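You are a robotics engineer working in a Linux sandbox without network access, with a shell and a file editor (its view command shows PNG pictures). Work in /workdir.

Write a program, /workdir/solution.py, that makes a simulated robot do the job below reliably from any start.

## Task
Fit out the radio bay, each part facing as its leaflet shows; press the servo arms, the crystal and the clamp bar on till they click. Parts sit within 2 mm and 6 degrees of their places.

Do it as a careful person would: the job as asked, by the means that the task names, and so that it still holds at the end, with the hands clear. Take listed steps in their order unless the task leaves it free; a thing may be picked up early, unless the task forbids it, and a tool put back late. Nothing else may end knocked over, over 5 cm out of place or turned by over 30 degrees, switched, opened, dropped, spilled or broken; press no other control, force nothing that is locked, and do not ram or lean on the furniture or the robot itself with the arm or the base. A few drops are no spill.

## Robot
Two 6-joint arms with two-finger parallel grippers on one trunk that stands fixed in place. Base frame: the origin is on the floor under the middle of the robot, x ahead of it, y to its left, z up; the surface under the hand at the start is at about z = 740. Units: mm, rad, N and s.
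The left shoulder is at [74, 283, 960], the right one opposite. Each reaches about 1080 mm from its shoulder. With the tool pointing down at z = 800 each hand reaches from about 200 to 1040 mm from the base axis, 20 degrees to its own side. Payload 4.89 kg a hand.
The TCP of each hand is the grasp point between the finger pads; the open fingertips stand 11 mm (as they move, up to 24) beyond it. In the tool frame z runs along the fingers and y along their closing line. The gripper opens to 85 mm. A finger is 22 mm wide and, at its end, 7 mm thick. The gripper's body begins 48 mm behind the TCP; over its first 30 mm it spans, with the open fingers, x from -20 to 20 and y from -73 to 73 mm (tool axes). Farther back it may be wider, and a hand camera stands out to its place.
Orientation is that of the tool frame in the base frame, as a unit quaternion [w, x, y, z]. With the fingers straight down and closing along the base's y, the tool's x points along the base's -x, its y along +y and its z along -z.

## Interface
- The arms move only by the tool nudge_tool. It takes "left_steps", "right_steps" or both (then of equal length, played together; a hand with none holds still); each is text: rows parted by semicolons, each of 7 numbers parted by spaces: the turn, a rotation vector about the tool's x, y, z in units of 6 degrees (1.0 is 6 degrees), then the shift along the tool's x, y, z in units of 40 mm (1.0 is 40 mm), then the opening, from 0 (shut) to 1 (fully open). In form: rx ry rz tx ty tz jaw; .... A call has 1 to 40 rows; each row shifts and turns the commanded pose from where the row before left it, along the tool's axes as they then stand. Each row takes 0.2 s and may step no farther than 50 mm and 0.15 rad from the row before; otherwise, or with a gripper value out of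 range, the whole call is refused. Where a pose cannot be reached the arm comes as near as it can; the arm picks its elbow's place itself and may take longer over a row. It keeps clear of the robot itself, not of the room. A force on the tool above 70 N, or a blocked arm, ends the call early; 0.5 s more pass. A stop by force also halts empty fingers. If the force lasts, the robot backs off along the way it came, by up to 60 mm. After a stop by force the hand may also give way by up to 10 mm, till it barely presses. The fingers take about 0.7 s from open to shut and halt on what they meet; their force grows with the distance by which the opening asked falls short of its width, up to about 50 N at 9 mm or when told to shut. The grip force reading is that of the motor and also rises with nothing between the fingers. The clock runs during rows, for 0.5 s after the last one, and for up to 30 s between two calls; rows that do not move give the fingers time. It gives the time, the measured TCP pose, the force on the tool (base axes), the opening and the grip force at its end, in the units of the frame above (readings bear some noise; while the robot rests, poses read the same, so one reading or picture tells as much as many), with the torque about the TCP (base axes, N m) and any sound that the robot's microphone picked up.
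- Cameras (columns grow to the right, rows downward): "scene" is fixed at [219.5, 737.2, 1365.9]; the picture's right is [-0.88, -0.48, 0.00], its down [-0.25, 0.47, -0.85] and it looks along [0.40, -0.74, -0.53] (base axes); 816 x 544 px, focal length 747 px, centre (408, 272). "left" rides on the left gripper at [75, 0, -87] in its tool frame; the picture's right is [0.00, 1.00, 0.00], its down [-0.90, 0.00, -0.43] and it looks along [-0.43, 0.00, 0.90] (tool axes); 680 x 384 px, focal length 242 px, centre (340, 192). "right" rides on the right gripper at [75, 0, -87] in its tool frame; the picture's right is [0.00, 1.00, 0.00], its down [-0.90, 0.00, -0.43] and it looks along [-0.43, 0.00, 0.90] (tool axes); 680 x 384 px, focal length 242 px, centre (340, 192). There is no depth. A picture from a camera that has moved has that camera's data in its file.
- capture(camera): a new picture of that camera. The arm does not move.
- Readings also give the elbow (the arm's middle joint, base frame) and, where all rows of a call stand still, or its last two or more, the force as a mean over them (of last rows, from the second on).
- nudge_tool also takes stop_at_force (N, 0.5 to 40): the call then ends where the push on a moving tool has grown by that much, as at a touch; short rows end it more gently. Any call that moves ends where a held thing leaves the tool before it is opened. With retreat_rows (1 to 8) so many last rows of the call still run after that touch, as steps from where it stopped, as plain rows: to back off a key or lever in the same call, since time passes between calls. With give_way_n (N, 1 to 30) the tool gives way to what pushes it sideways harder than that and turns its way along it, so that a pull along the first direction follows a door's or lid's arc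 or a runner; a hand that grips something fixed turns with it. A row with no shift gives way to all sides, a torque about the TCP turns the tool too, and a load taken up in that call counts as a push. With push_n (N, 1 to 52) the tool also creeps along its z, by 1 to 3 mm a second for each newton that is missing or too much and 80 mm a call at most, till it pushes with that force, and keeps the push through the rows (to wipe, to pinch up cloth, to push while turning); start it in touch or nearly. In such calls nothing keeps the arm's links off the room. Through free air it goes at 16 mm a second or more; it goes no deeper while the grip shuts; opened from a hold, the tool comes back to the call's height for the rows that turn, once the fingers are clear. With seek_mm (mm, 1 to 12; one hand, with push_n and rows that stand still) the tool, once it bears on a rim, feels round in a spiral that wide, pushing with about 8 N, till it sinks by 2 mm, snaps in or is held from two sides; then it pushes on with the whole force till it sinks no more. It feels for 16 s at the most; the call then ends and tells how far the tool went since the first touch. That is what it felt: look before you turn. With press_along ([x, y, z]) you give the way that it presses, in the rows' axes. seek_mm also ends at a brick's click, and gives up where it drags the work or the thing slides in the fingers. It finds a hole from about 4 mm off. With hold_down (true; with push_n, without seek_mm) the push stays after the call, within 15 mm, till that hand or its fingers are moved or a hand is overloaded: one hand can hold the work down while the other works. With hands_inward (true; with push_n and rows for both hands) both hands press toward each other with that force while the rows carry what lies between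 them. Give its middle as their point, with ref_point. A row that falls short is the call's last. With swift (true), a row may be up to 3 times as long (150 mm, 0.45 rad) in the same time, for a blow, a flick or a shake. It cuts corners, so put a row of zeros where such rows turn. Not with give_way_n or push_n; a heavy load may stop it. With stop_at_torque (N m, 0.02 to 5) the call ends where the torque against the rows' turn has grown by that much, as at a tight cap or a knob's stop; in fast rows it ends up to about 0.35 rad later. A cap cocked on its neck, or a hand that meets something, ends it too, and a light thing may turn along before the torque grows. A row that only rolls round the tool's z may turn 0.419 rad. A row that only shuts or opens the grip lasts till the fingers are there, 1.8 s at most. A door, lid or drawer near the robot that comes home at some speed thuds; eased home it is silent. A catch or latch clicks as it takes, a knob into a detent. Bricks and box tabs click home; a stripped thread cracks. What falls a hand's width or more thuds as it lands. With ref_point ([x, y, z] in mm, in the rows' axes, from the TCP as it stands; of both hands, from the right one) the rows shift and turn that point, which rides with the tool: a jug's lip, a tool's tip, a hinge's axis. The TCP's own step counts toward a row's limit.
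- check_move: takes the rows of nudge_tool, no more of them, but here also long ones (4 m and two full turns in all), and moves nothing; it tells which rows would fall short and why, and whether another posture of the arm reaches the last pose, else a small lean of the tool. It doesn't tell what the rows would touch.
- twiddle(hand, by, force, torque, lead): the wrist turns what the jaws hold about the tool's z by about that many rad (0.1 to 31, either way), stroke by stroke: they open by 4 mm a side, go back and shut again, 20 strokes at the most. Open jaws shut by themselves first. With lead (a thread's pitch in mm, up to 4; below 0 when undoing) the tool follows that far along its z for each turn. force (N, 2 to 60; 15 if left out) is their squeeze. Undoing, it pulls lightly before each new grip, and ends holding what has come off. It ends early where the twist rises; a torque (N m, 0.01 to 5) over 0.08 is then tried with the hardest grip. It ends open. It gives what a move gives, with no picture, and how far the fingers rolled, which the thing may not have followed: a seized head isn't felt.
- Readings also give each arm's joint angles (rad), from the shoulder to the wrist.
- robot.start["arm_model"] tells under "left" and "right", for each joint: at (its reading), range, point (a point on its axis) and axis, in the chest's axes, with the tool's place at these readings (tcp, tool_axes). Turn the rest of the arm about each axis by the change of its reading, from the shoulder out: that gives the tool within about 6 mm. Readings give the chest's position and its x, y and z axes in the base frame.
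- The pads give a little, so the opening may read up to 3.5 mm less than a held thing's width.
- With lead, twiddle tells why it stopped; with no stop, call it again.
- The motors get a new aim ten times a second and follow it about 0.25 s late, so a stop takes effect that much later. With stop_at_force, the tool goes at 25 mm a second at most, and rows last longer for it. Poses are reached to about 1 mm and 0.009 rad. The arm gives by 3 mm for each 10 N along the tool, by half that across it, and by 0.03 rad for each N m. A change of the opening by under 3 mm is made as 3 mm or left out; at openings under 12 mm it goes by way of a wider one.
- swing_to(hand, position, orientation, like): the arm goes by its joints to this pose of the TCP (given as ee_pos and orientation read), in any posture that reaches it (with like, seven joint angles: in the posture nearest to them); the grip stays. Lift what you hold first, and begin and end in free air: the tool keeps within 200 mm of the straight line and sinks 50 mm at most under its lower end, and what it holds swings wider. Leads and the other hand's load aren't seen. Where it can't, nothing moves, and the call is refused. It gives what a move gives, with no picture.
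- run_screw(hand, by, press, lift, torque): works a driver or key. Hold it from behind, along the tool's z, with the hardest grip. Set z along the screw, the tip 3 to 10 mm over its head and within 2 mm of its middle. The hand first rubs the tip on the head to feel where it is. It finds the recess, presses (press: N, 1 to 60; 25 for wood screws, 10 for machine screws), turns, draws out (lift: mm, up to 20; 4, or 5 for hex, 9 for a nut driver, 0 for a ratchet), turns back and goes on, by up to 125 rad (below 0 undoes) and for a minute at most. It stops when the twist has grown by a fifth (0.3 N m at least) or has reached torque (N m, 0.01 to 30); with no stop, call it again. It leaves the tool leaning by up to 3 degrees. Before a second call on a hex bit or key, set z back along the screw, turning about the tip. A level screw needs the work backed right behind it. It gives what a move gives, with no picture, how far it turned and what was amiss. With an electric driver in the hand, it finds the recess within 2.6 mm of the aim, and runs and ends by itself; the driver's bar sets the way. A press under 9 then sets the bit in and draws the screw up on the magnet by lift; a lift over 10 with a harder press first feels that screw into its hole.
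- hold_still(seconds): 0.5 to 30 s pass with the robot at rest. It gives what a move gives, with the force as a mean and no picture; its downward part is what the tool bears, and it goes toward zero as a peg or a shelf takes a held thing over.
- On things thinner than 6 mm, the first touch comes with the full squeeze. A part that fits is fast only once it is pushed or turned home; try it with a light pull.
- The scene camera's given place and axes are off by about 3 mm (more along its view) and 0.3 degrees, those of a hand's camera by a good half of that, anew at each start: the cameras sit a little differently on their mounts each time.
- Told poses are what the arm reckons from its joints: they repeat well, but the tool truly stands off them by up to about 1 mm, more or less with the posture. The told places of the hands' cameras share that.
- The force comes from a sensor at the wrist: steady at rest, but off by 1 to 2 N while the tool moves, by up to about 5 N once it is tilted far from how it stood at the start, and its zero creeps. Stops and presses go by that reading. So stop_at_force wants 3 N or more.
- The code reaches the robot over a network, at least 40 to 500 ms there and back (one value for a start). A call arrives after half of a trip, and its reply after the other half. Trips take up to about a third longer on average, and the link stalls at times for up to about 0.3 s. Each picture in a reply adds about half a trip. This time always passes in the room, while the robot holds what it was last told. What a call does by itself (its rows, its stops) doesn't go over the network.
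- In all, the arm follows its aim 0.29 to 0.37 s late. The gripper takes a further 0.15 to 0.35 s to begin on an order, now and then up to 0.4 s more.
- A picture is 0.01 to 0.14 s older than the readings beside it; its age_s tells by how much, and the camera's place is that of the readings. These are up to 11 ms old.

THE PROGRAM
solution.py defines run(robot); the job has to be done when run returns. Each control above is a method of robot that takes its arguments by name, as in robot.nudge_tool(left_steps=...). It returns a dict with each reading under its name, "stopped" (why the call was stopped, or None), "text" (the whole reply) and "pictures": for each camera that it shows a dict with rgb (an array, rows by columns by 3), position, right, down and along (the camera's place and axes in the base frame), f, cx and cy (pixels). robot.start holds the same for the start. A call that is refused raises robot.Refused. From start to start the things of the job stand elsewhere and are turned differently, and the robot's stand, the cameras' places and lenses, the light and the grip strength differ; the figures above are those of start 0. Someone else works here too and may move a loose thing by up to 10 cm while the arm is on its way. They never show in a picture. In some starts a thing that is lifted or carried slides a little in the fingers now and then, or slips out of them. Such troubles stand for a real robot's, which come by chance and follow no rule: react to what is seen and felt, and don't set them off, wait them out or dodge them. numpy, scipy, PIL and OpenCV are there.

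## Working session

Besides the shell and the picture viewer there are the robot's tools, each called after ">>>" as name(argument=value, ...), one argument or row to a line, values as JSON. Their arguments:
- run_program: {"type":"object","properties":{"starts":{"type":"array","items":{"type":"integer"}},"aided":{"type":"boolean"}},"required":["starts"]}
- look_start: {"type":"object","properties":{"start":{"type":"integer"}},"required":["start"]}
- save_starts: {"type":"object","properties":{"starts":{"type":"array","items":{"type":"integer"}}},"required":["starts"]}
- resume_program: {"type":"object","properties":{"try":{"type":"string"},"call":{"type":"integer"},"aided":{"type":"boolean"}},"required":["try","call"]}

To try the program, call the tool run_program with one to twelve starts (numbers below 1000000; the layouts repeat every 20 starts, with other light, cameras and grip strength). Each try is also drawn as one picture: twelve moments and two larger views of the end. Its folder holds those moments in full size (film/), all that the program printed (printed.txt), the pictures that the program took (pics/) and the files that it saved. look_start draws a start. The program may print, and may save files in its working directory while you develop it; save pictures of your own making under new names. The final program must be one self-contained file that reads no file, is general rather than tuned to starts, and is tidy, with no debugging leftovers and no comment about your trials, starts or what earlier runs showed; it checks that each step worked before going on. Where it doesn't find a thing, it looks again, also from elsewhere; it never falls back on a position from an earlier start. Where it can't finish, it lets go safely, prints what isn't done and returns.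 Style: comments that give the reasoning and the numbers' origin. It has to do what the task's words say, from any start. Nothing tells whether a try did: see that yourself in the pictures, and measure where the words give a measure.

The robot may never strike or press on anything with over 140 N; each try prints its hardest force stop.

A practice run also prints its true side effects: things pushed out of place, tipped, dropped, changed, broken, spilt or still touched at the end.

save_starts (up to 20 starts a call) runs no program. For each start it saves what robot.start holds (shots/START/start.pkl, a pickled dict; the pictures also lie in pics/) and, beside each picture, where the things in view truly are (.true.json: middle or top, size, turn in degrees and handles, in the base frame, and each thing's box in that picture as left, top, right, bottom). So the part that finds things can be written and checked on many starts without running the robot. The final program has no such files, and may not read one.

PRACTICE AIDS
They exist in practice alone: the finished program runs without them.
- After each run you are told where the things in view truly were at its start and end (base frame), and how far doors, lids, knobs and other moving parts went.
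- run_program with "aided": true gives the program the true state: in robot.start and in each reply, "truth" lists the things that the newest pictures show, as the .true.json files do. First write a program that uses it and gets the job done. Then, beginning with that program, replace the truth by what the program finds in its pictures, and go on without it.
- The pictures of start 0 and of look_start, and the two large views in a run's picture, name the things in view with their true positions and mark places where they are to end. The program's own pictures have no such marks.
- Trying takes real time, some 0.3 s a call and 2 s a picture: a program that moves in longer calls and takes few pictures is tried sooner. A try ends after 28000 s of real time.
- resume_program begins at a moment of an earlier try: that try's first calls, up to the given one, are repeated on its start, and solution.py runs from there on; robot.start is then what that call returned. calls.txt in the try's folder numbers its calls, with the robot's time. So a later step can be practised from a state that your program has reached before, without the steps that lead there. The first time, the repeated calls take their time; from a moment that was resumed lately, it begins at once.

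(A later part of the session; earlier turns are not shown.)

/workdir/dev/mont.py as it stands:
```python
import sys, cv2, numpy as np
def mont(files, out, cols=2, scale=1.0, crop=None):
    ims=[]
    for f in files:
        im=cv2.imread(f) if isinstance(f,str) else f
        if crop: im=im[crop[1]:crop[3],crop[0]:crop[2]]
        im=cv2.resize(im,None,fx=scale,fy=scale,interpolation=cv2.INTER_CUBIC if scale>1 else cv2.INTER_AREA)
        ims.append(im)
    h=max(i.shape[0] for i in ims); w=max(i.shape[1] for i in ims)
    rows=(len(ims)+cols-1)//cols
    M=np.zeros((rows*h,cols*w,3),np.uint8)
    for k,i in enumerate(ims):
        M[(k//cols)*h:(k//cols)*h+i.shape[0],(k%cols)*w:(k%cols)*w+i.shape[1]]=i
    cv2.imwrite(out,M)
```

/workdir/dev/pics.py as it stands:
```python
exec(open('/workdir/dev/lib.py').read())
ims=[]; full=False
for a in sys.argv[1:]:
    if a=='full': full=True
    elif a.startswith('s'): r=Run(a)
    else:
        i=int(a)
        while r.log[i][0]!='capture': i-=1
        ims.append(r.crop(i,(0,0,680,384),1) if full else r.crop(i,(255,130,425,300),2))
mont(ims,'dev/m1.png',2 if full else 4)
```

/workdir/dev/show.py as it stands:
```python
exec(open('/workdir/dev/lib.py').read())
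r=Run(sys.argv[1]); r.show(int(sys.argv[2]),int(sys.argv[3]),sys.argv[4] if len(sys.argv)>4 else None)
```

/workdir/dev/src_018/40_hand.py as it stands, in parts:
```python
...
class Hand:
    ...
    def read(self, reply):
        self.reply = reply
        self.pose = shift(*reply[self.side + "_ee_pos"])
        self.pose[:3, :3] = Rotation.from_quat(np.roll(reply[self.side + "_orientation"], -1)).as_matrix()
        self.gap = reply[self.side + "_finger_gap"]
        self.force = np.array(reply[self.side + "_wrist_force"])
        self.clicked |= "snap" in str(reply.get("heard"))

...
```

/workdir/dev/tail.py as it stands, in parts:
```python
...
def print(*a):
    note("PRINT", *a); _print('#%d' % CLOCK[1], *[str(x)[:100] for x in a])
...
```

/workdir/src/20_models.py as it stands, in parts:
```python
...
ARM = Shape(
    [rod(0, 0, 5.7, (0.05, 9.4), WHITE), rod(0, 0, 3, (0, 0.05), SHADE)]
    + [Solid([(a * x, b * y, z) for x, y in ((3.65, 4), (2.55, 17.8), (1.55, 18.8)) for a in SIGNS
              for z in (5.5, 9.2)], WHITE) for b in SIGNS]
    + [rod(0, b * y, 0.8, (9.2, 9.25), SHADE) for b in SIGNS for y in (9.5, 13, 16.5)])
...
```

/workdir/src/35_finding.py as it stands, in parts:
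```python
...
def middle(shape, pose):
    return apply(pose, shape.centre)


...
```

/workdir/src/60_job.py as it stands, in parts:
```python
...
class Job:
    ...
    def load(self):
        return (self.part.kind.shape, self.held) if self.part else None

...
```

View /workdir/dev/m1.png

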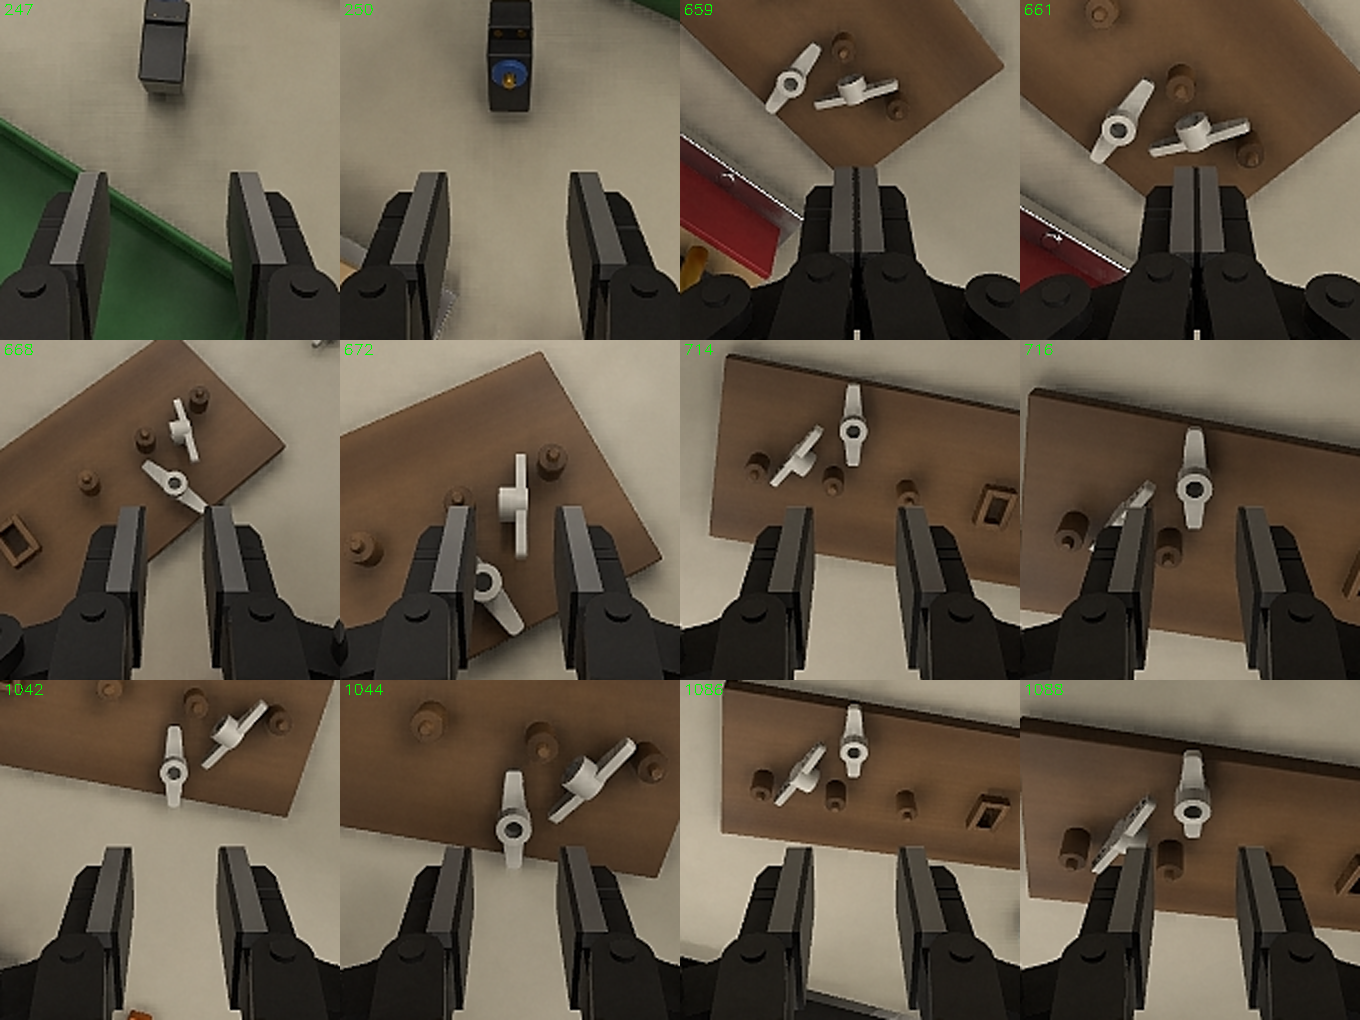

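```bash
cd /workdir && export OMP_NUM_THREADS=1 OPENBLAS_NUM_THREADS=1 && cat > dev/t31.py <<'E'
exec(open('/workdir/dev/lib.py').read())
import re
# outcomes of arm turns, by truth
for d in sorted(glob.glob('runs/02[0-3]_*')):
    try: notes=open(d+'/notes.txt').read().split('\n')
    except: continue
    if not any('plan servo arm' in l and 'False' in l for l in notes): continue
    st,log=pickle.load(open(d+'/log.pkl','rb')); S=pickle.load(open(d+'/snap.pkl','rb'))
    keys=sorted(S); out=[]
    for a,b in zip(keys,keys[1:]):
        s=S[a]; m=s['move']
        if not m or m['final'] or m['width'] not in (11.4,9.4) or b-a<7 or s['by']!='reach': continue
        g=m['goal']
        if np.abs(g[2,:3]).max()>0.99: continue
        ts=[t for t in log[b][2].get('truth') or [] if t['name']=='servo arm']
        if not ts: out.append('?'); continue
        t=min(ts,key=lambda t:np.linalg.norm(t['centre'][:2]-g[:2,3]))
        c=middle(ARM,g); u=-g[:2,2]/np.linalg.norm(g[:2,2]); dd=np.array(t['centre'][:2])-c[:2]
        out.append('%s->%d (%.0f,%.0f)'%('over' if m['width']>10 else 'side',t['tilt'],dd@u,dd@[-u[1],u[0]]))
    print(d,out)
E
timeout 500 python dev/t31.py; for d in runs/01[2-9]_* ; do n=$(grep -c "held thing left\|has slipped" $d/notes.txt 2>/dev/null); dr=$(grep -c DROP $d/notes.txt 2>/dev/null); echo "$d slips=$n drops=$dr $(grep -h "held thing left\|has slipped" $d/notes.txt 2>/dev/null | sed 's/.*with a \([a-z ]*\):.*/\1/' | tr '\n' ',')"; done
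```

```text
runs/021_start243 ['over->0 (29,2)']
runs/021_start246 ['over->0 (34,-4)']
runs/021_start248 ['side->90 (1,-15)', 'side->180 (-5,24)', 'over->180 (12,-76)', 'over->0 (31,2)']
runs/022_start249 []
runs/022_start250 []
runs/023_start238 ['over->0 (31,1)']
runs/023_start241 ['side->180 (-7,26)', 'over->90 (30,-6)', 'side->90 (0,-18)', 'side->90 (2,-23)', 'side->180 (-9,-24)', 'over->90 (35,-8)', 'side->90 (5,-16)', 'side->90 (-18,30)']
runs/012_start201 slips= drops= 
runs/012_start202 slips=0 drops=0 
runs/012_start203 slips=0 drops=0 
runs/012_start204 slips=0 drops=0 
runs/012_start205 slips=0 drops=0 
runs/012_start206 slips=0 drops=0 
runs/012_start207 slips=0 drops=0 
runs/012_start208 slips=0 drops=0 
runs/012_start209 slips=0 drops=0 
runs/012_start210 slips=0 drops=0 
runs/013_start202 slips= drops= 
runs/014_start202 slips= drops= 
runs/014_start204 slips=0 drops=0 
runs/014_start207 slips=1 drops=0 crystal,
runs/014_start211 slips=0 drops=0 
runs/014_start212 slips=2 drops=0 servo,crystal,
runs/014_start213 slips=0 drops=0 
runs/015_start214 slips=0 drops=0 
runs/015_start215 slips=2 drops=0 servo,servo,
runs/015_start216 slips=0 drops=0 
runs/015_start217 slips=0 drops=0 
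runs/015_start218 slips=1 drops=0 servo,
runs/015_start219 slips=0 drops=0 
runs/016_start220 slips=1 drops=2 servo,
runs/016_start221 slips=0 drops=5 
runs/016_start222 slips=0 drops=2 
runs/016_start223 slips= drops= 
runs/017_start224 slips=0 drops=0 
runs/018_start225 slips= drops= 
runs/018_start226 slips= drops= 
runs/018_start227 slips=0 drops=9 
runs/018_start228 slips= drops= 
runs/018_start229 slips= drops= 
runs/018_start230 slips=0 drops=9 
runs/019_start231 slips=0 drops=0 
runs/019_start232 slips=0 drops=0 
runs/019_start233 slips=0 drops=0 
runs/019_start234 slips=2 drops=0 pack,pack,
runs/019_start235 slips=0 drops=0 
runs/019_start236 slips=0 drops=0 
```

```bash
cd /workdir && export OMP_NUM_THREADS=1 OPENBLAS_NUM_THREADS=1 && for s in 269 252; do echo == $s; grep -v " trial \|propped" runs/023_start$s/notes.txt | grep "crystal\|SLOW" | grep -v survey | cut -c1-200; grep survey runs/023_start$s/notes.txt | grep -o "crystal [^]]*] [^]]*]" | uniq; done; echo == 238; grep -v " trial \|propped" runs/023_start238/notes.txt | grep -B9 "stay put" | cut -c1-200
```

```text
== 269
#13 25s SLOW 86.33
#317 745s plan crystal left False 19.10 [593.19 198.32 746.6 ] [ 0.31 -0.64 -0.71] [520. -20. 740.]
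#320 756s sight crystal [0.27 0.34 0.55 0.00] [ 17.95  -3.05   7.23  46.78 -46.78 -80.9 ]
#320 756s plan crystal left False 0.00 [573.88 197.05 743.55] [ 0.34  0.   -0.94] [ 12.16 -68.94   0.  ]
#322 766s sight crystal [0.30 0.36 0.38 0.00] [ -10.7    11.34   30.32  109.87 -109.87   30.33]
#322 766s plan crystal left False 19.10 [581.64 228.48 754.25] [ 0.04  0.71 -0.71] [520. -20. 740.]
#324 777s sight crystal [0.47 0.17 0.65 0.00] [  14.39   -7.65   29.11   -0.   -143.84    0.  ]
#324 777s plan crystal left False 19.10 [594.22 198.54 746.6 ] [ 0.38 -0.6  -0.71] [520. -20. 740.]
#327 792s sight crystal [0.30 0.38 0.58 0.00] [ 14.78  -0.     6.21  -0.   -50.4   -0.  ]
#327 792s PRINT Trouble with a crystal: the crystal doesn't stay put.
#364 857s plan crystal left False 34.80 [596.97 201.85 751.2 ] [ 0.51  0.6  -0.62] [531.4 -20.  746.6]
#367 892s sight crystal [0.53 0.34 0.54 0.00] [ -3.05  10.28   0.98  12.2  -12.2   89.4 ]
#367 892s plan crystal left False 19.10 [589.52 194.69 754.25] [ 0.39 -0.59 -0.71] [520. -20. 740.]
#370 909s sight crystal [0.33 0.29 0.50 0.00] [ 11.65 -10.7   10.47  52.67 -52.67 -78.38]
#370 909s plan crystal left False 0.00 [574.02 196.91 743.55] [ 0.24 -0.24 -0.94] [ 12.16 -68.94   0.  ]
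#372 918s sight crystal [0.37 0.26 0.54 0.00] [   3.55    1.53   17.14 -107.49  -33.56  107.49]
#372 918s plan crystal left True 25.20 [582.34 211.97 740.  ] [ 0. -0. -1.] [0. 0. 0.]
#374 929s sight crystal [0.48 0.42 0.68 0.00] [ -8.04  14.55  11.2   47.29  80.7  -47.29]
#374 929s PRINT Trouble with a crystal: the crystal doesn't stay put.
#411 992s plan crystal left False 34.80 [597.01 202.21 751.2 ] [ 0.5   0.61 -0.62] [531.4 -20.  746.6]
#414 1021s sight crystal [0.51 0.33 0.52 0.00] [   4.6   -11.14   28.5  -100.69  100.69   41.95]
#414 1021s plan crystal left False 19.10 [582.02 228.88 746.6 ] [-0.07  0.7  -0.71] [520. -20. 740.]
#416 1029s sight crystal [0.47 0.32 0.63 0.00] [  11.57    4.6    29.94  100.75 -100.75  -41.87]
#416 1029s plan crystal left False 34.80 [596.38 200.17 751.2 ] [ 0.5   0.61 -0.62] [531.4 -20.  746.6]
#418 1036s sight crystal [0.47 0.33 0.54 0.00] [ -0.   -14.37  14.29 -78.26   0.     0.  ]
#418 1036s plan crystal left False 25.20 [594.46 220.35 751.2 ] [ 0.55  0.44 -0.71] [520. -20. 740.]
#420 1043s sight crystal [0.55 0.25 0.49 0.00] [-0.   -1.08 -0.65 -1.6   0.    0.  ]
#422 1051s sight crystal [0.56 0.28 0.51 0.44] [-0.   -2.19  0.08 -7.27 -0.   -0.  ]
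#425 1065s PRINT Trouble with a crystal: the fingers have missed the crystal.
#463 1129s plan crystal left False 14.10 [607.7  219.45 746.6 ] [ 0.56 -0.25 -0.79] [520. -20. 740.]
#466 1158s sight crystal [0.71 0.36 0.63 0.00] [-0.46 -0.   -2.14  0.    1.98  0.  ]
#468 1165s sight crystal [0.69 0.14 0.64 0.22] [ 0.16 -0.    0.46  0.    0.16  0.  ]
#476 1190s plan crystal left True 25.20 [520. -20. 740.] [ 0.  0. -1.] [0. 0. 0.]
#478 1194s sight crystal [0.83 0.76] [ 0.84  0.83 -0.    0.   -0.   -0.04]
#480 1198s sight crystal [0.84 0.78] [ 0.27  0.05  0.    0.    0.   -0.01]
#495 1222s place crystal 0.83 True [ 1.14  0.24  0.07 -0.02  0.07  0.55]
#503 1234s place crystal 0.82 True [ 0.52  0.27  0.04  0.09 -0.11 -0.  ]
crystal [596.00 199.00 744.00] [-1.00 -0.00 -0.00]
crystal [593.00 198.00 747.00] [0.00 1.00 0.00]
crystal [597.00 202.00 751.00] [-1.00 -0.00 -0.00]
crystal [608.00 219.00 747.00] [0.00 1.00 0.00]
== 252
#13 23s SLOW 61.59
#262 526s plan crystal left False 34.80 [502.86 127.14 751.2 ] [-0.77  0.18 -0.62] [620.  148.6 746.6]
#265 534s sight crystal [0.78 0.40] [-0.    1.25 -0.12  4.07  0.    0.  ]
#267 540s sight crystal [0.86 0.41] [ 0.    0.65 -0.37  1.09 -0.   -0.  ]
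#270 547s PRINT Trouble with a crystal: the fingers have missed the crystal.
#308 609s plan crystal left False 25.20 [475.89 143.6  751.2 ] [-0.67  0.22 -0.71] [620. 160. 740.]
#311 628s sight crystal [0.77 0.27] [ 0.   -0.39  0.6  -0.16 -0.    0.  ]
#313 634s sight crystal [0.82 0.29] [ 0.   -0.09 -0.36 -0.26 -0.    0.  ]
#321 656s plan crystal left True 25.20 [620. 160. 740.] [ 0.  0. -1.] [0. 0. 0.]
#323 663s sight crystal [0.80 0.74] [-0.09  0.16  0.   -0.   -0.   -0.04]
#325 666s sight crystal [0.82 0.76] [ 0.02 -0.05  0.    0.   -0.    0.92]
#339 690s place crystal 0.74 True [ 0.03 -0.03  0.01  0.04 -0.09  0.38]
crystal [503.00 127.00 751.00] [-1.00 -0.00 -0.00]
crystal [476.00 144.00 751.00] [-1.00 -0.00 -0.00]
== 238
#267 711s sight servo [0.57 0.54 0.55 0.07] [ 0.22  0.   -0.76 -0.   -0.37 -0.  ]
#275 735s plan servo right False 32.00 [ 384.98 -123.25  766.9 ] [-0.47  0.53 -0.71] [ 380. -140.  740.]
#278 745s sight servo [0.61 0.61 0.63 0.00] [  0.07   0.    39.77   0.   178.89   0.  ]
#278 745s plan servo right False 32.00 [ 411.47 -152.9   766.9 ] [-0. -0. -1.] [ 419.21 -162.49  766.9 ]
#280 752s sight servo [0.48 0.56 0.56 0.00] [   0.84    0.     44.23   -0.   -179.01   -0.  ]
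#280 752s plan servo right False 32.00 [ 381.93 -119.98  766.9 ] [-0.47  0.53 -0.71] [ 380. -140.  740.]
#282 758s sight servo [0.61 0.62 0.63 0.00] [ -0.11 -18.1   25.89 -90.    -0.6   -0.6 ]
#282 758s plan servo right False 65.80 [ 399.35 -139.15  785.  ] [-0.52 -0.48 -0.71] [ 400.  -117.5  750.1]
#284 764s sight servo [0.40 0.36 0.41 0.00] [-5.66 22.82 18.1  89.71  8.53  8.53]
#284 764s PRINT Trouble with a servo: the servo doesn't stay put.
--
#371 950s survey [[servo arm [513.00 155.00 760.00] [0.00 0.00 1.00]] [clamp bar [511.00 -12.00 758.00] [0.00 0.00 1.00]] [pack [628.00 -105.00 740.00] [0.00 0.00 1.00]] [receiver [680.00 -174.00 740.
#371 950s plan servo right False 65.80 [ 394.02 -133.15  785.  ] [-0.6  -0.38 -0.71] [ 400.  -117.5  750.1]
#374 966s sight servo [0.39 0.32 0.40 0.00] [   3.49  -20.71   18.1     5.41 -124.74 -124.74]
#374 966s plan servo right False 32.00 [ 385.79 -113.83  766.9 ] [-0.33  0.63 -0.71] [ 400. -140.  740.]
#376 973s sight servo [0.60 0.63 0.63 0.00] [  0.34   0.    41.49  -0.   174.55  -0.  ]
#376 973s plan servo right False 32.00 [ 404.75 -150.74  766.9 ] [ 0.  0. -1.] [ 395.37 -162.02  766.9 ]
#378 980s sight servo [0.45 0.55 0.55 0.00] [ -0.56   0.    44.31  -0.   178.48  -0.  ]
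#378 980s plan servo right False 32.00 [ 380.07 -113.93  766.9 ] [-0.4   0.58 -0.71] [ 400. -140.  740.]
#380 986s sight servo [0.60 0.60 0.59 0.00] [   0.37    0.     44.11    0.   -179.03    0.  ]
#380 986s PRINT Trouble with a servo: the servo doesn't stay put.
```

```bash
cd /workdir && export OMP_NUM_THREADS=1 OPENBLAS_NUM_THREADS=1 && python - <<'E'
import json,glob
for k in range(20):
    for f in sorted(glob.glob('shots/%d/**/*.true.json'%k,recursive=True)):
        t=json.load(open(f)); t=t if isinstance(t,list) else t.get('things',t)
        c=[x for x in t if 'crystal' in x['name']]
        if c: print(k,{a:b for a,b in c[0].items() if a not in('box','name')}); break
E
python dev/show.py start269 318 328 crystal | grep look;python dev/show.py start269 418 428 crystal | grep -v "trial\|propp"; python dev/show.py start252 263 272 crystal | grep -v "trial\|propp"; python dev/pics.py start269 320 322 324 327 420 422 466 468 start252 265 267 311 313
```

```text
0 {'centre': [613.0, 234.0, 743.0], 'size': [7.0, 14.0, 23.0], 'yaw': 99.0, 'tilt': 90, 'foot_top_z': [740.0, 747.0]}
1 {'centre': [606.0, 111.0, 743.0], 'size': [7.0, 14.0, 23.0], 'yaw': 11.0, 'tilt': 90, 'foot_top_z': [740.0, 747.0]}
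2 {'centre': [635.0, 277.0, 743.0], 'size': [7.0, 14.0, 23.0], 'yaw': -2.0, 'tilt': 90, 'foot_top_z': [740.0, 747.0]}
3 {'centre': [783.0, -217.0, 743.0], 'size': [7.0, 14.0, 23.0], 'yaw': 135.0, 'tilt': 90, 'foot_top_z': [740.0, 747.0]}
4 {'centre': [635.0, -364.0, 743.0], 'size': [7.0, 14.0, 23.0], 'yaw': 141.0, 'tilt': 90, 'foot_top_z': [740.0, 747.0]}
5 {'centre': [778.0, -112.0, 743.0], 'size': [7.0, 14.0, 23.0], 'yaw': 83.0, 'tilt': 90, 'foot_top_z': [740.0, 747.0]}
6 {'centre': [645.0, 456.0, 743.0], 'size': [7.0, 14.0, 23.0], 'yaw': -14.0, 'tilt': 90, 'foot_top_z': [740.0, 747.0]}
7 {'centre': [688.0, 49.0, 743.0], 'size': [7.0, 14.0, 23.0], 'yaw': 152.0, 'tilt': 90, 'foot_top_z': [740.0, 747.0]}
8 {'centre': [663.0, 101.0, 743.0], 'size': [7.0, 14.0, 23.0], 'yaw': 115.0, 'tilt': 90, 'foot_top_z': [740.0, 747.0]}
9 {'centre': [586.0, 209.0, 748.0], 'size': [7.0, 14.0, 23.0], 'yaw': -6.0, 'tilt': 70, 'foot_top_z': [739.0, 757.0]}
10 {'centre': [782.0, -165.0, 743.0], 'size': [7.0, 14.0, 23.0], 'yaw': -110.0, 'tilt': 90, 'foot_top_z': [740.0, 747.0]}
11 {'centre': [683.0, -2.0, 743.0], 'size': [7.0, 14.0, 23.0], 'yaw': -81.0, 'tilt': 90, 'foot_top_z': [740.0, 747.0]}
12 {'centre': [504.0, 138.0, 751.0], 'size': [7.0, 14.0, 23.0], 'yaw': -101.0, 'tilt': 90, 'foot_top_z': [748.0, 755.0]}
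13 {'centre': [545.0, -289.0, 743.0], 'size': [7.0, 14.0, 23.0], 'yaw': -177.0, 'tilt': 90, 'foot_top_z': [740.0, 747.0]}
14 {'centre': [583.0, -77.0, 743.0], 'size': [7.0, 14.0, 23.0], 'yaw': 20.0, 'tilt': 90, 'foot_top_z': [740.0, 747.0]}
15 {'centre': [720.0, -212.0, 743.0], 'size': [7.0, 14.0, 23.0], 'yaw': -21.0, 'tilt': 90, 'foot_top_z': [740.0, 747.0]}
16 {'centre': [630.0, 159.0, 743.0], 'size': [7.0, 14.0, 23.0], 'yaw': -58.0, 'tilt': 90, 'foot_top_z': [740.0, 747.0]}
17 {'centre': [619.0, 31.0, 743.0], 'size': [7.0, 14.0, 23.0], 'yaw': 162.0, 'tilt': 90, 'foot_top_z': [740.0, 747.0]}
18 {'centre': [611.0, 19.0, 743.0], 'size': [7.0, 14.0, 23.0], 'yaw': 9.0, 'tilt': 90, 'foot_top_z': [740.0, 747.0]}
19 {'centre': [517.0, 94.0, 743.0], 'size': [7.0, 14.0, 23.0], 'yaw': -67.0, 'tilt': 90, 'foot_top_z': [740.0, 747.0]}
320 look l true [586.0, 209.0, 748.0] yaw -6.0 tilt 70 intool [ -8.51   1.44 148.04]
322 look l true [586.0, 209.0, 748.0] yaw -6.0 tilt 70 intool [  3.61   4.58 119.42]
324 look l true [586.0, 209.0, 748.0] yaw -6.0 tilt 70 intool [-11.84   5.39 144.26]
327 look l true [586.0, 209.0, 748.0] yaw -6.0 tilt 70 intool [ -8.33   1.34 148.19]
418 look l true [586.0, 209.0, 748.0] yaw -6.0 tilt 70 intool [ -7.21  -2.16 169.07]
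       #418 1036s sight crystal [0.47 0.33 0.54 0.00] [ -0.   -14.37  14.29 -78.26   0.     0.  ]
       #418 1036s plan crystal left False 25.20 [594.46 220.35 751.2 ] [ 0.55  0.44 -0.71] [520. -20. 740.]
419 l rows 6 {} -> [506.1 149.1 858.5] F [2.3 0.6 0.5] gap 25.6 
420 look l true [586.0, 209.0, 748.0] yaw -6.0 tilt 70 intool [ -7.45   3.87 148.7 ]
       #420 1043s sight crystal [0.55 0.25 0.49 0.00] [-0.   -1.08 -0.65 -1.6   0.    0.  ]
421 l rows 5 {'stop_at_': 8} -> [554.6 187.8 796.5] F [2.3 0.3 0.7] gap 25.6 
422 look l true [586.0, 209.0, 748.0] yaw -6.0 tilt 70 intool [-7.58  4.42 60.92]
       #422 1051s sight crystal [0.56 0.28 0.51 0.44] [-0.   -2.19  0.08 -7.27 -0.   -0.  ]
423 l rows 4 {'stop_at_': 6} -> [573.6 202.5 772.9] F [1.7 0.8 0.7] gap 25.6  4 (left hand): the force on the tool changed by as much as was asked; the commanded pose now li
424 l rows 1 {} -> [573.5 202.5 772.9] F [1.7 0.5 0.5] gap 0.0 
425 l rows 1 {} -> [573.5 202.5 772.9] F [1.9 0.6 0.5] gap 24.8 
       #425 1065s PRINT Trouble with a crystal: the fingers have missed the crystal.
426 l rows 6 {} -> [516.  140.2 858.9] F [1.9 1.3 0.5] gap 24.8 
427 l rows 34 {} -> [470.3 239.7 984.7] F [ 0.3  0.  -1.5] gap 85.2 
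263 r rows 14 {} -> [ 450.4 -449.9 1050.6] F [ 0.2  0.3 -0.5] gap 60.1 
264 l rows 14 {} -> [630.9 109.5 856.4] F [ 0.1  1.6 -0.3] gap 34.8 
265 look l true [504.0, 138.0, 751.0] yaw -101.0 tilt 90 intool [ -2.8   -0.64 167.38]
       #265 534s sight crystal [0.78 0.40] [-0.    1.25 -0.12  4.07  0.    0.  ]
266 l rows 5 {'stop_at_': 8} -> [549.3 124.7 792.6] F [0.7 1.3 0.4] gap 34.8 
267 look l true [504.0, 138.0, 751.0] yaw -101.0 tilt 90 intool [-3.64 -0.45 62.82]
       #267 540s sight crystal [0.86 0.41] [ 0.    0.65 -0.37  1.09 -0.   -0.  ]
268 l rows 4 {'stop_at_': 6} -> [522.5 132.7 770.7] F [0.1 1.  0. ] gap 34.8 
269 l rows 1 {} -> [522.5 132.4 771.1] F [-0.1  1.2  0.3] gap 0.0  1 (left hand): the held thing left the tool; the commanded pose is now the measured one
270 l rows 1 {} -> [522.5 132.3 771.1] F [0.4 1.5 0.1] gap 34.8 
       #270 547s PRINT Trouble with a crystal: the fingers have missed the crystal.
271 l rows 6 {} -> [626.4  97.6 856.7] F [ 0.   1.2 -0.1] gap 34.8 
```

View /workdir/dev/m1.png

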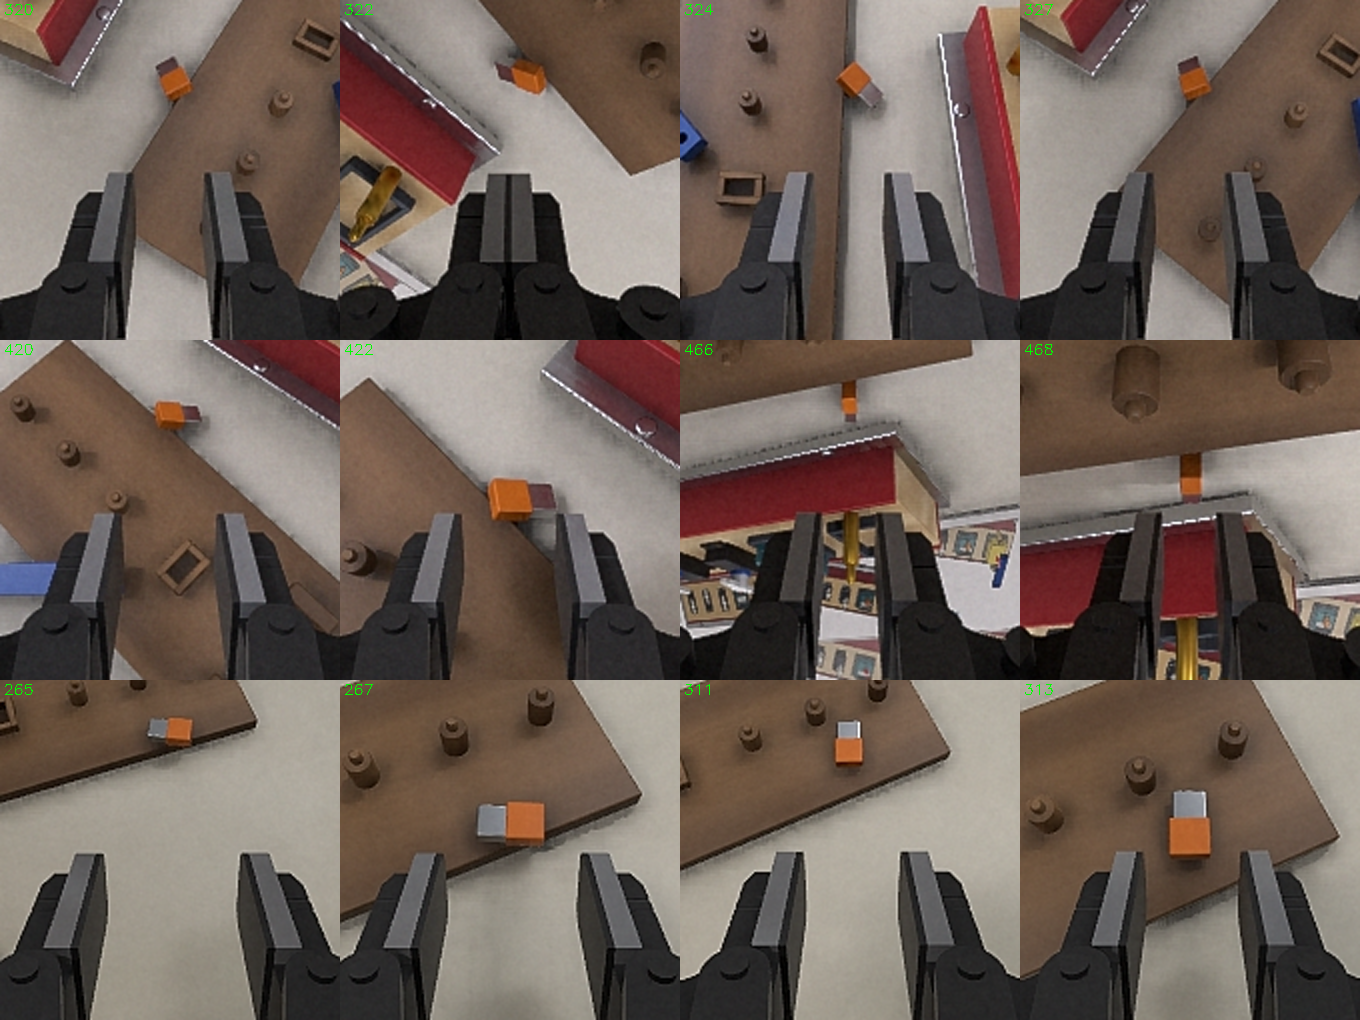

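```bash
cd /workdir && grep "plan crystal" runs/023_start{238,239,242}/notes.txt runs/019_*/notes.txt | cut -c1-170; diff <(sed -n '/def turning/,/return None/p' dev/src_018/50_planning.py) <(sed -n '/def turning/,/return None/p' src/50_planning.py); cat dev/two.sh dev/t22.py dev/t18.py dev/t26.py dev/t11.py | cut -c1-220
```

```text
runs/023_start238/notes.txt:#567 1382s plan crystal left False 25.20 [622.98  21.86 743.55] [ 0.7   0.12 -0.71] [ 480. -140.  740.]
runs/023_start238/notes.txt:#579 1418s plan crystal left True 25.20 [ 480. -140.  740.] [ 0.  0. -1.] [0. 0. 0.]
runs/023_start239/notes.txt:#396 1060s plan crystal left False 34.80 [520.79  83.53 743.55] [-0.74 -0.27 -0.62] [528.06 111.94 746.6 ]
runs/023_start239/notes.txt:#409 1102s plan crystal left False 19.10 [528.06 111.94 746.6 ] [ 0.44 -0.44 -0.79] [520. 120. 740.]
runs/023_start239/notes.txt:#421 1138s plan crystal left True 25.20 [520. 120. 740.] [ 0.  0. -1.] [0. 0. 0.]
runs/023_start242/notes.txt:#291 668s plan crystal left False 34.80 [645.91 275.91 743.55] [-0.05 -0.79 -0.62] [391.4  20.  746.6]
runs/023_start242/notes.txt:#304 712s plan crystal left False 19.10 [391.4  20.  746.6] [-0.  0. -1.] [380.   31.4 746.6]
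runs/023_start242/notes.txt:#316 744s plan crystal left False 19.10 [380.   31.4 746.6] [ 0.    0.71 -0.71] [380.  20. 740.]
runs/023_start242/notes.txt:#328 776s plan crystal left True 25.20 [380.  20. 740.] [ 0.  0. -1.] [0. 0. 0.]
runs/019_start231/notes.txt:#178 436s plan crystal left False 25.20 [684.8  -14.26 743.55] [ 0.1  -0.7  -0.71] [400.   0. 740.]
runs/019_start231/notes.txt:#191 485s plan crystal left True 25.20 [400.   0. 740.] [ 0.  0. -1.] [0. 0. 0.]
runs/019_start232/notes.txt:#178 362s plan crystal left False 25.20 [502.74 126.58 751.2 ] [-0.12 -0.7  -0.71] [620. 160. 740.]
runs/019_start232/notes.txt:#198 404s plan crystal left False 25.20 [502.58 126.63 751.2 ] [-0.13 -0.78 -0.62] [620. 160. 740.]
runs/019_start232/notes.txt:#242 489s plan crystal left False 25.20 [500.71 126.73 752.17] [-0.09 -0.01 -1.  ] [616.59 149.12 743.55]
runs/019_start232/notes.txt:#255 535s plan crystal left False 25.20 [616.59 149.12 743.55] [-0.21 -0.67 -0.71] [620. 160. 740.]
runs/019_start232/notes.txt:#267 566s plan crystal left True 25.20 [620. 160. 740.] [ 0.  0. -1.] [0. 0. 0.]
runs/019_start233/notes.txt:#185 385s plan crystal right False 25.20 [ 533.29 -290.54  743.55] [-0.7  -0.06 -0.71] [380.   0. 740.]
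runs/019_start233/notes.txt:#197 418s plan crystal right True 25.20 [380.   0. 740.] [ 0.  0. -1.] [0. 0. 0.]
runs/019_start234/notes.txt:#188 434s plan crystal right False 25.20 [595.66 -73.98 743.55] [ 0.66  0.25 -0.71] [ 500. -100.  740.]
runs/019_start234/notes.txt:#201 480s plan crystal left True 25.20 [ 500. -100.  740.] [ 0.  0. -1.] [0. 0. 0.]
runs/019_start235/notes.txt:#171 311s plan crystal right False 25.20 [ 731.67 -216.36  743.55] [ 0.66 -0.26 -0.71] [ 660. -200.  740.]
runs/019_start235/notes.txt:#183 346s plan crystal right True 25.20 [ 660. -200.  740.] [ 0.  0. -1.] [0. 0. 0.]
runs/019_start236/notes.txt:#171 346s plan crystal left False 25.20 [635.12 150.32 743.55] [ 0.39 -0.59 -0.71] [640. 220. 740.]
runs/019_start236/notes.txt:#184 385s plan crystal left True 25.20 [640. 220. 740.] [ 0.  0. -1.] [0. 0. 0.]
2,3c2,4
<         """A quarter turn toward upright: the hand leans one way to take the part and the other
<         way to set it down."""
---
>         """A quarter turn toward upright, or else from a side onto an end: the hand leans one way to
>         take the part and the other way to set it down. What can't stand so is set down leaning by
>         14 degrees, to topple onto its underside."""
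5,12c6,11
<         for hold in self.kind.holds[::-1] if top[2] <= 0 else ():
<             pinch = np.eye(3)[hold.axis]
<             for sense in (1, -1):
<                 new_top = sense * np.cross(top, pinch)
<                 stable = any(abs(rest[2, :3] @ new_top) > 0.9 for rest in self.kind.rests)
<                 if top[hold.axis] or new_top[2] <= top[2] or not stable:
<                     continue
<                 rest = turn(*Rotation.align_vectors([UP], [new_top])[0].as_rotvec(degrees=True))
---
>         for hold, sense in product(self.kind.holds[::-1], SIGNS) if top[2] <= 0 else ():
>             new_top = sense * np.cross(top, np.eye(3)[hold.axis])
>             if not top[hold.axis] and (new_top[2] > top[2] or new_top[1]):
>                 stands = any(abs(rest[2, :3] @ new_top) > 0.9 for rest in self.kind.rests)
>                 rest = righting(new_top if stands else new_top + 0.25 * UP)
>                 settings = [(pose, self.things), (laid(shape, rest, TABLE * UP, 0), [])]
14,15c13
<                     trial = laid(shape, rest, TABLE * UP, 0)
<                     found = best_grasp(shape, hold, top, -sense * tilt, [(pose, self.things), (trial, [])])
---
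>                     found = best_grasp(shape, hold, top, -sense * tilt, settings)
#!/bin/bash
# usage: two.sh script "args a" "args b"
export OMP_NUM_THREADS=1 OPENBLAS_NUM_THREADS=1
cd /workdir; python $1 $2 > /tmp/a.txt 2>&1 & python $1 $3 > /tmp/b.txt 2>&1; wait; cat /tmp/a.txt /tmp/b.txt
# planner and routes for parts dropped anywhere on the table
exec(open('/workdir/dev/lib.py').read())
KIND={'standard servo':servo,'radio receiver':receiver,'receiver pack':pack,'receiver crystal':crystal,'servo arm':arm,'clamp bar':bar}
def world(tag):
    V,TR,log=load_survey(tag,False); j=Job(FakeRobot(0))
    for t in TR:
        if t['name']=='leaflet': j.fixtures.append((LEAFLET,shift(*t['centre'][:2],TABLE)@turn(z=t['yaw']+90)@shift(x=-99)))
        if t['name']=='green scrap tray': j.fixtures.append((TRAY,true_pose(t))); j.fences.append((BEYOND_TRAY,shift(*t['centre'][:2],TABLE)))
        if t['name']=='small parts board': j.fixtures.append((BOARD,true_pose(t)))
        if t['name']=='radio bay': j.bay=true_pose(t)
    j.loose=[Part(KIND[t['name']],true_pose(t)) for t in TR if t['name'] in KIND]
    for h in j.hands:
        h.aim=h.park; h.go=(lambda h:lambda poses,**k:setattr(h,'aim',poses[-1] if poses else h.aim))(h)
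    return j
DET=[]
def note(*a):
    if a[0]=='detour': DET.append(round(a[1],1))
def chain(j,part,pl):
    out=''
    try:
        for k in range(6):
            j.approach(part,pl); m=j.move; h=j.hand; h.gap=m.hold.width if m.hold else 0
            if not m.hold: out+=" drag%.0f"%np.linalg.norm(m.goal[:3,3]); part.pose=m.goal@part.pose; h.aim=backed(part.pose@m.grasp,0); continue
            tool=part.pose@m.grasp; tilt=np.degrees(np.arccos(min(1,-tool[2,2]))); out+=' %s%s'%(h.side[0],'%.0f'%tilt if tilt>1 else '')
            h.aim=shift(z=15)@tool; j.part=part; j.held=inv(m.grasp); goal=j.seat(pl)@m.goal if m.final else m.goal
            j.travel(h,raised(goal@m.grasp,h.gap,j.load())); j.part=None; part.pose=settled(part.kind.shape,goal); h.aim=backed(goal@m.grasp@shift(z=-30),m.gap)
            if m.final: return out,True
    except Mishap as e: out+=' '+str(e)[9:20]
    j.part=None
    for h in j.hands: h.aim=h.park
    return out,False
if sys.argv[0].endswith('t22.py'):
  for tag in sys.argv[1:]:
    j=world(tag); dice=np.random.default_rng(int(tag[-1])); t0=time.time(); out=tag; DET.clear()
    for pl in j.places:
        part=[p for p in j.loose if p.kind is pl.kind][0]; was=part.pose; seat=j.seat(pl)
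        for n in range(3):
            if n<2:
                for _ in range(50):
                    xy=was[:2,3]+dice.uniform(0,.8)*(seat-was)[:2,3]+dice.normal(0,30,2); RS=pl.kind.rests+((OVERTURNED,) if pl.kind is bar else ()); rest=RS[dice.integers(len(RS))]
                    part.pose=laid(pl.kind.shape,rest,np.r_[xy,TABLE],dice.uniform(0,360))
                    if min(s.distance(apply(inv(p),apply(part.pose,pl.kind.shape.surface[0]))).min() for s,p in j.things(part))>0: break
            else: part.pose=was
            p0=part.pose; room=min(s.distance(apply(inv(p),apply(part.pose,pl.kind.shape.surface[0]))).min() for s,p in j.things(part))
            t1=time.time(); o,ok=chain(j,part,pl); t1=time.time()-t1
            if ok and (t1>15 or "drag" in o): out+="\n    slow %s%s %.0fs"%(pl.kind.name,o,t1)
            if not ok: out+='\n    FAIL %s %s up%s room %.0f:%s'%(pl.kind.name,p0[:2,3].round(),upward(p0).astype(int),room,o)+" %.0fs"%t1
        pl.found=inv(j.bay)@seat; j.loose.remove(part)
    print(out,'\n    detours',DET,'%.0fs'%(time.time()-t0),flush=True)
# reruns find_all on every logged survey and compares the loose parts with the truth
exec(open('/workdir/dev/lib.py').read())
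def surveys(r):
    snap_job(r,[k for k,l in enumerate(r.log) if l[0]=='capture'][1]); G=[]; last=None
    for i in sorted(r.S):
        by=r.S[i]['by']
        if by=='survey':
            if last!='survey' or any(l.startswith('#%d '%G[-1][-1]) and (' survey ' in l or 'PRINT' in l) for l in r.notes): G.append([])
            G[-1].append(i)
        last=by
    return G
def check(r,ids):
    j,_=snap_job(r,ids[-1]); V=[r.view(i) for i in ids]; prev=[k for k in r.S if k<ids[0] and r.S[k]["by"]!="survey"]; pj=snap_job(r,max(prev))[0] if prev else None; known=pj.things(pj.part) if pj else []; j.loose=[]; j.
    try: j.find_all(V,known)
    except Mishap as m: return str(m),j,V
    TR={}
    for i in ids:
        for t in r.log[i][2]['truth']: TR[t['name'],tuple(t['centre'])]=t
    out=''
    for kind in (bar,servo,receiver,pack,crystal,arm):
        ps=[p for p in j.loose if p.kind is kind]
        if len(ps)<sum(p.kind is kind and p.found is None for p in j.places): out+=' MISSING-'+kind.name
        for p in ps:
            c=middle(kind.shape,p.pose); ts=[t for t in TR.values() if t['name']==TRUE_NAME[kind.name]]
            t=min(ts,key=lambda t:np.linalg.norm(t['centre']-c)); e=c-t['centre']; tilt=np.degrees(np.arccos(np.clip(p.pose[2,2],-1,1)))
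            if np.linalg.norm(e)>2.8 or abs(tilt-t['tilt'])>10: out+=' %s e%s tilt %.0f/%.0f at %s q%.2f;'%(kind.name,e.round(),tilt,t['tilt'],t['centre'],quality(best_views(V,c),kind.shape,p.pose,j.things(p)))
    return out+' %.0fs'%(time.time()-t0),j,V
if __name__=='__main__' and sys.argv[0].endswith('t18.py'):
  for a in sys.argv[1:]:
    tag,_,sel=a.partition(':'); r=Run(tag)
    for n,ids in enumerate(surveys(r)):
        if not sel or str(n) in sel.split(','): print(tag,n,ids[-1],len(ids),check(r,ids)[0],flush=True)
# held and inspect fits on logged runs (>=014), against the truth
exec(open('/workdir/dev/lib.py').read())
class H: pass
def go(tag,names):
    r=Run(tag); snap_job(r,[k for k,l in enumerate(r.log) if l[0]=='capture'][1]); out=[]
    for i in sorted(r.S):
        by=r.S[i]['by']
        if by not in('sight_work','inspect','take'): continue
        j,v=snap_job(r,i); N=[]
        globals()['note']=lambda *a:N.append(a)
        if j.part and j.gripped is not None and j.part.kind.name in names:
            j.check_grip=lambda:None; j.sight_held(v,by!='take'); k=j.part.kind; p=v.tool@j.held
            t=true_near(r,i,k.name,middle(k.shape,p))
            if t: 
                e=v.tool[:3,:3].T@(middle(k.shape,p)-t['centre']); ey=(heading(p[:3,0])-t['yaw']+90)%180-90
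                out.append((by,k.name,tag,i,max(N[-1][1]),*e,ey))
        elif by=='inspect':
            pl=next(p for p in j.places if p.found is None)
            if pl.kind.name not in names: continue
            part=min([p for p in j.loose if p.kind is pl.kind],key=lambda p:np.linalg.norm(j.offset(pl,p.pose)[:3]))
            j.hand=H(); j.hand.grip=lambda g:None; j.hand.look=lambda:v
            try: ok,yaw=j.inspect(part,pl)
            except Mishap as m: print(tag,i,m); continue
            k=part.kind; p=part.pose; t=true_near(r,i,k.name,middle(k.shape,p))
            if t:
                e=(middle(k.shape,p)-t['centre']); ey=(heading(p[:3,0])-t['yaw']+90)%180-90
                out.append((by,k.name,tag,i,N[-1][2],*e,ey))
                if not ok: print('not ok',tag,i,N[-1][1:],t['centre'],t['tilt'])
    return out
names=sys.argv[1].replace('_',' ').split(','); A=[x for tag in sys.argv[2:] for x in go(tag,names)]
for n in names:
    for by in ('take','sight_work','inspect'):
        B=[x for x in A if x[0]==by and x[1]==n]; E=np.array([x[4:] for x in B])
        if len(B):
            print(n,by,len(B),'q',np.percentile(E[:,0],[0,10,50]),'med',np.median(E[:,1:],0),'std',np.std(E[:,1:],0))
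            for x,e in zip(B,E):
                if abs(e[4])>3 or np.abs(e[1:4]-np.median(E[:,1:4],0)).max()>2.2: print('    ',x[2],x[3],e)
exec(open('/workdir/dev/lib.py').read())
TN={'bay':'radio bay','board':'small parts board','tray':'green scrap tray','servo':'standard servo','receiver':'radio receiver','pack':'receiver pack','crystal':'receiver crystal','arm':'servo arm','bar':'clamp bar'}
def mid(kind,p): return middle(kind.shape,p)
for d in sys.argv[1:]:
    V,TR,log=load_survey(d); V=V[:6]
    things=[(LEAFLET,find_leaflet([V[1],V[3],V[4],V[5]]))]
    out=d[-3:]; t00=time.time()
    for name in ('bay','board','tray','bar','arm','servo','receiver','pack','crystal'):
        kind=dict(bay=bay_kind,board=board_kind,tray=tray_kind,bar=bar,arm=arm,servo=servo,receiver=receiver,pack=pack,crystal=crystal)[name]; t0=time.time()
        tr=[true_pose(t) for t in TR if t['name']==TN[name]]
        if name in('bar','arm'):
            ps=[]
            for x,z in ([(BLOCK_X,18.1)] if name=='bar' else [(x,19.9) for x in PEG_XS]):
                ps.append(max([track(V,kind.shape,board@turn(z=a)@shift(x,0,z),things,4,4) for a in (0,180)],key=lambda t:t[1])[0])
        else: ps=find(V,kind,3 if name=="servo" else 1,things,[])
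        if name=='board': board=ps[0]
        out+=' |%s'%name
        if len(ps)<len(tr): out+=' MISSING'
        for p in ps:
            T=min(tr,key=lambda T:np.linalg.norm(mid(kind,T)-mid(kind,p))); e=np.linalg.norm(mid(kind,T)-mid(kind,p)); a=apart(T,p)[1]
            if name in('tray','bar','arm','pack','crystal'): a=min(a,apart(T@turn(z=180),p)[1])
            out+=' %.2f'%quality(best_views(V,mid(kind,p)),kind.shape,p,things)+('' if e<3 and a<5 else '(%.0f,%.0f)'%(e,a))
        things+=[(kind.shape,p) for p in ps]
    print(out,'%.0fs'%(time.time()-t00),flush=True)
```

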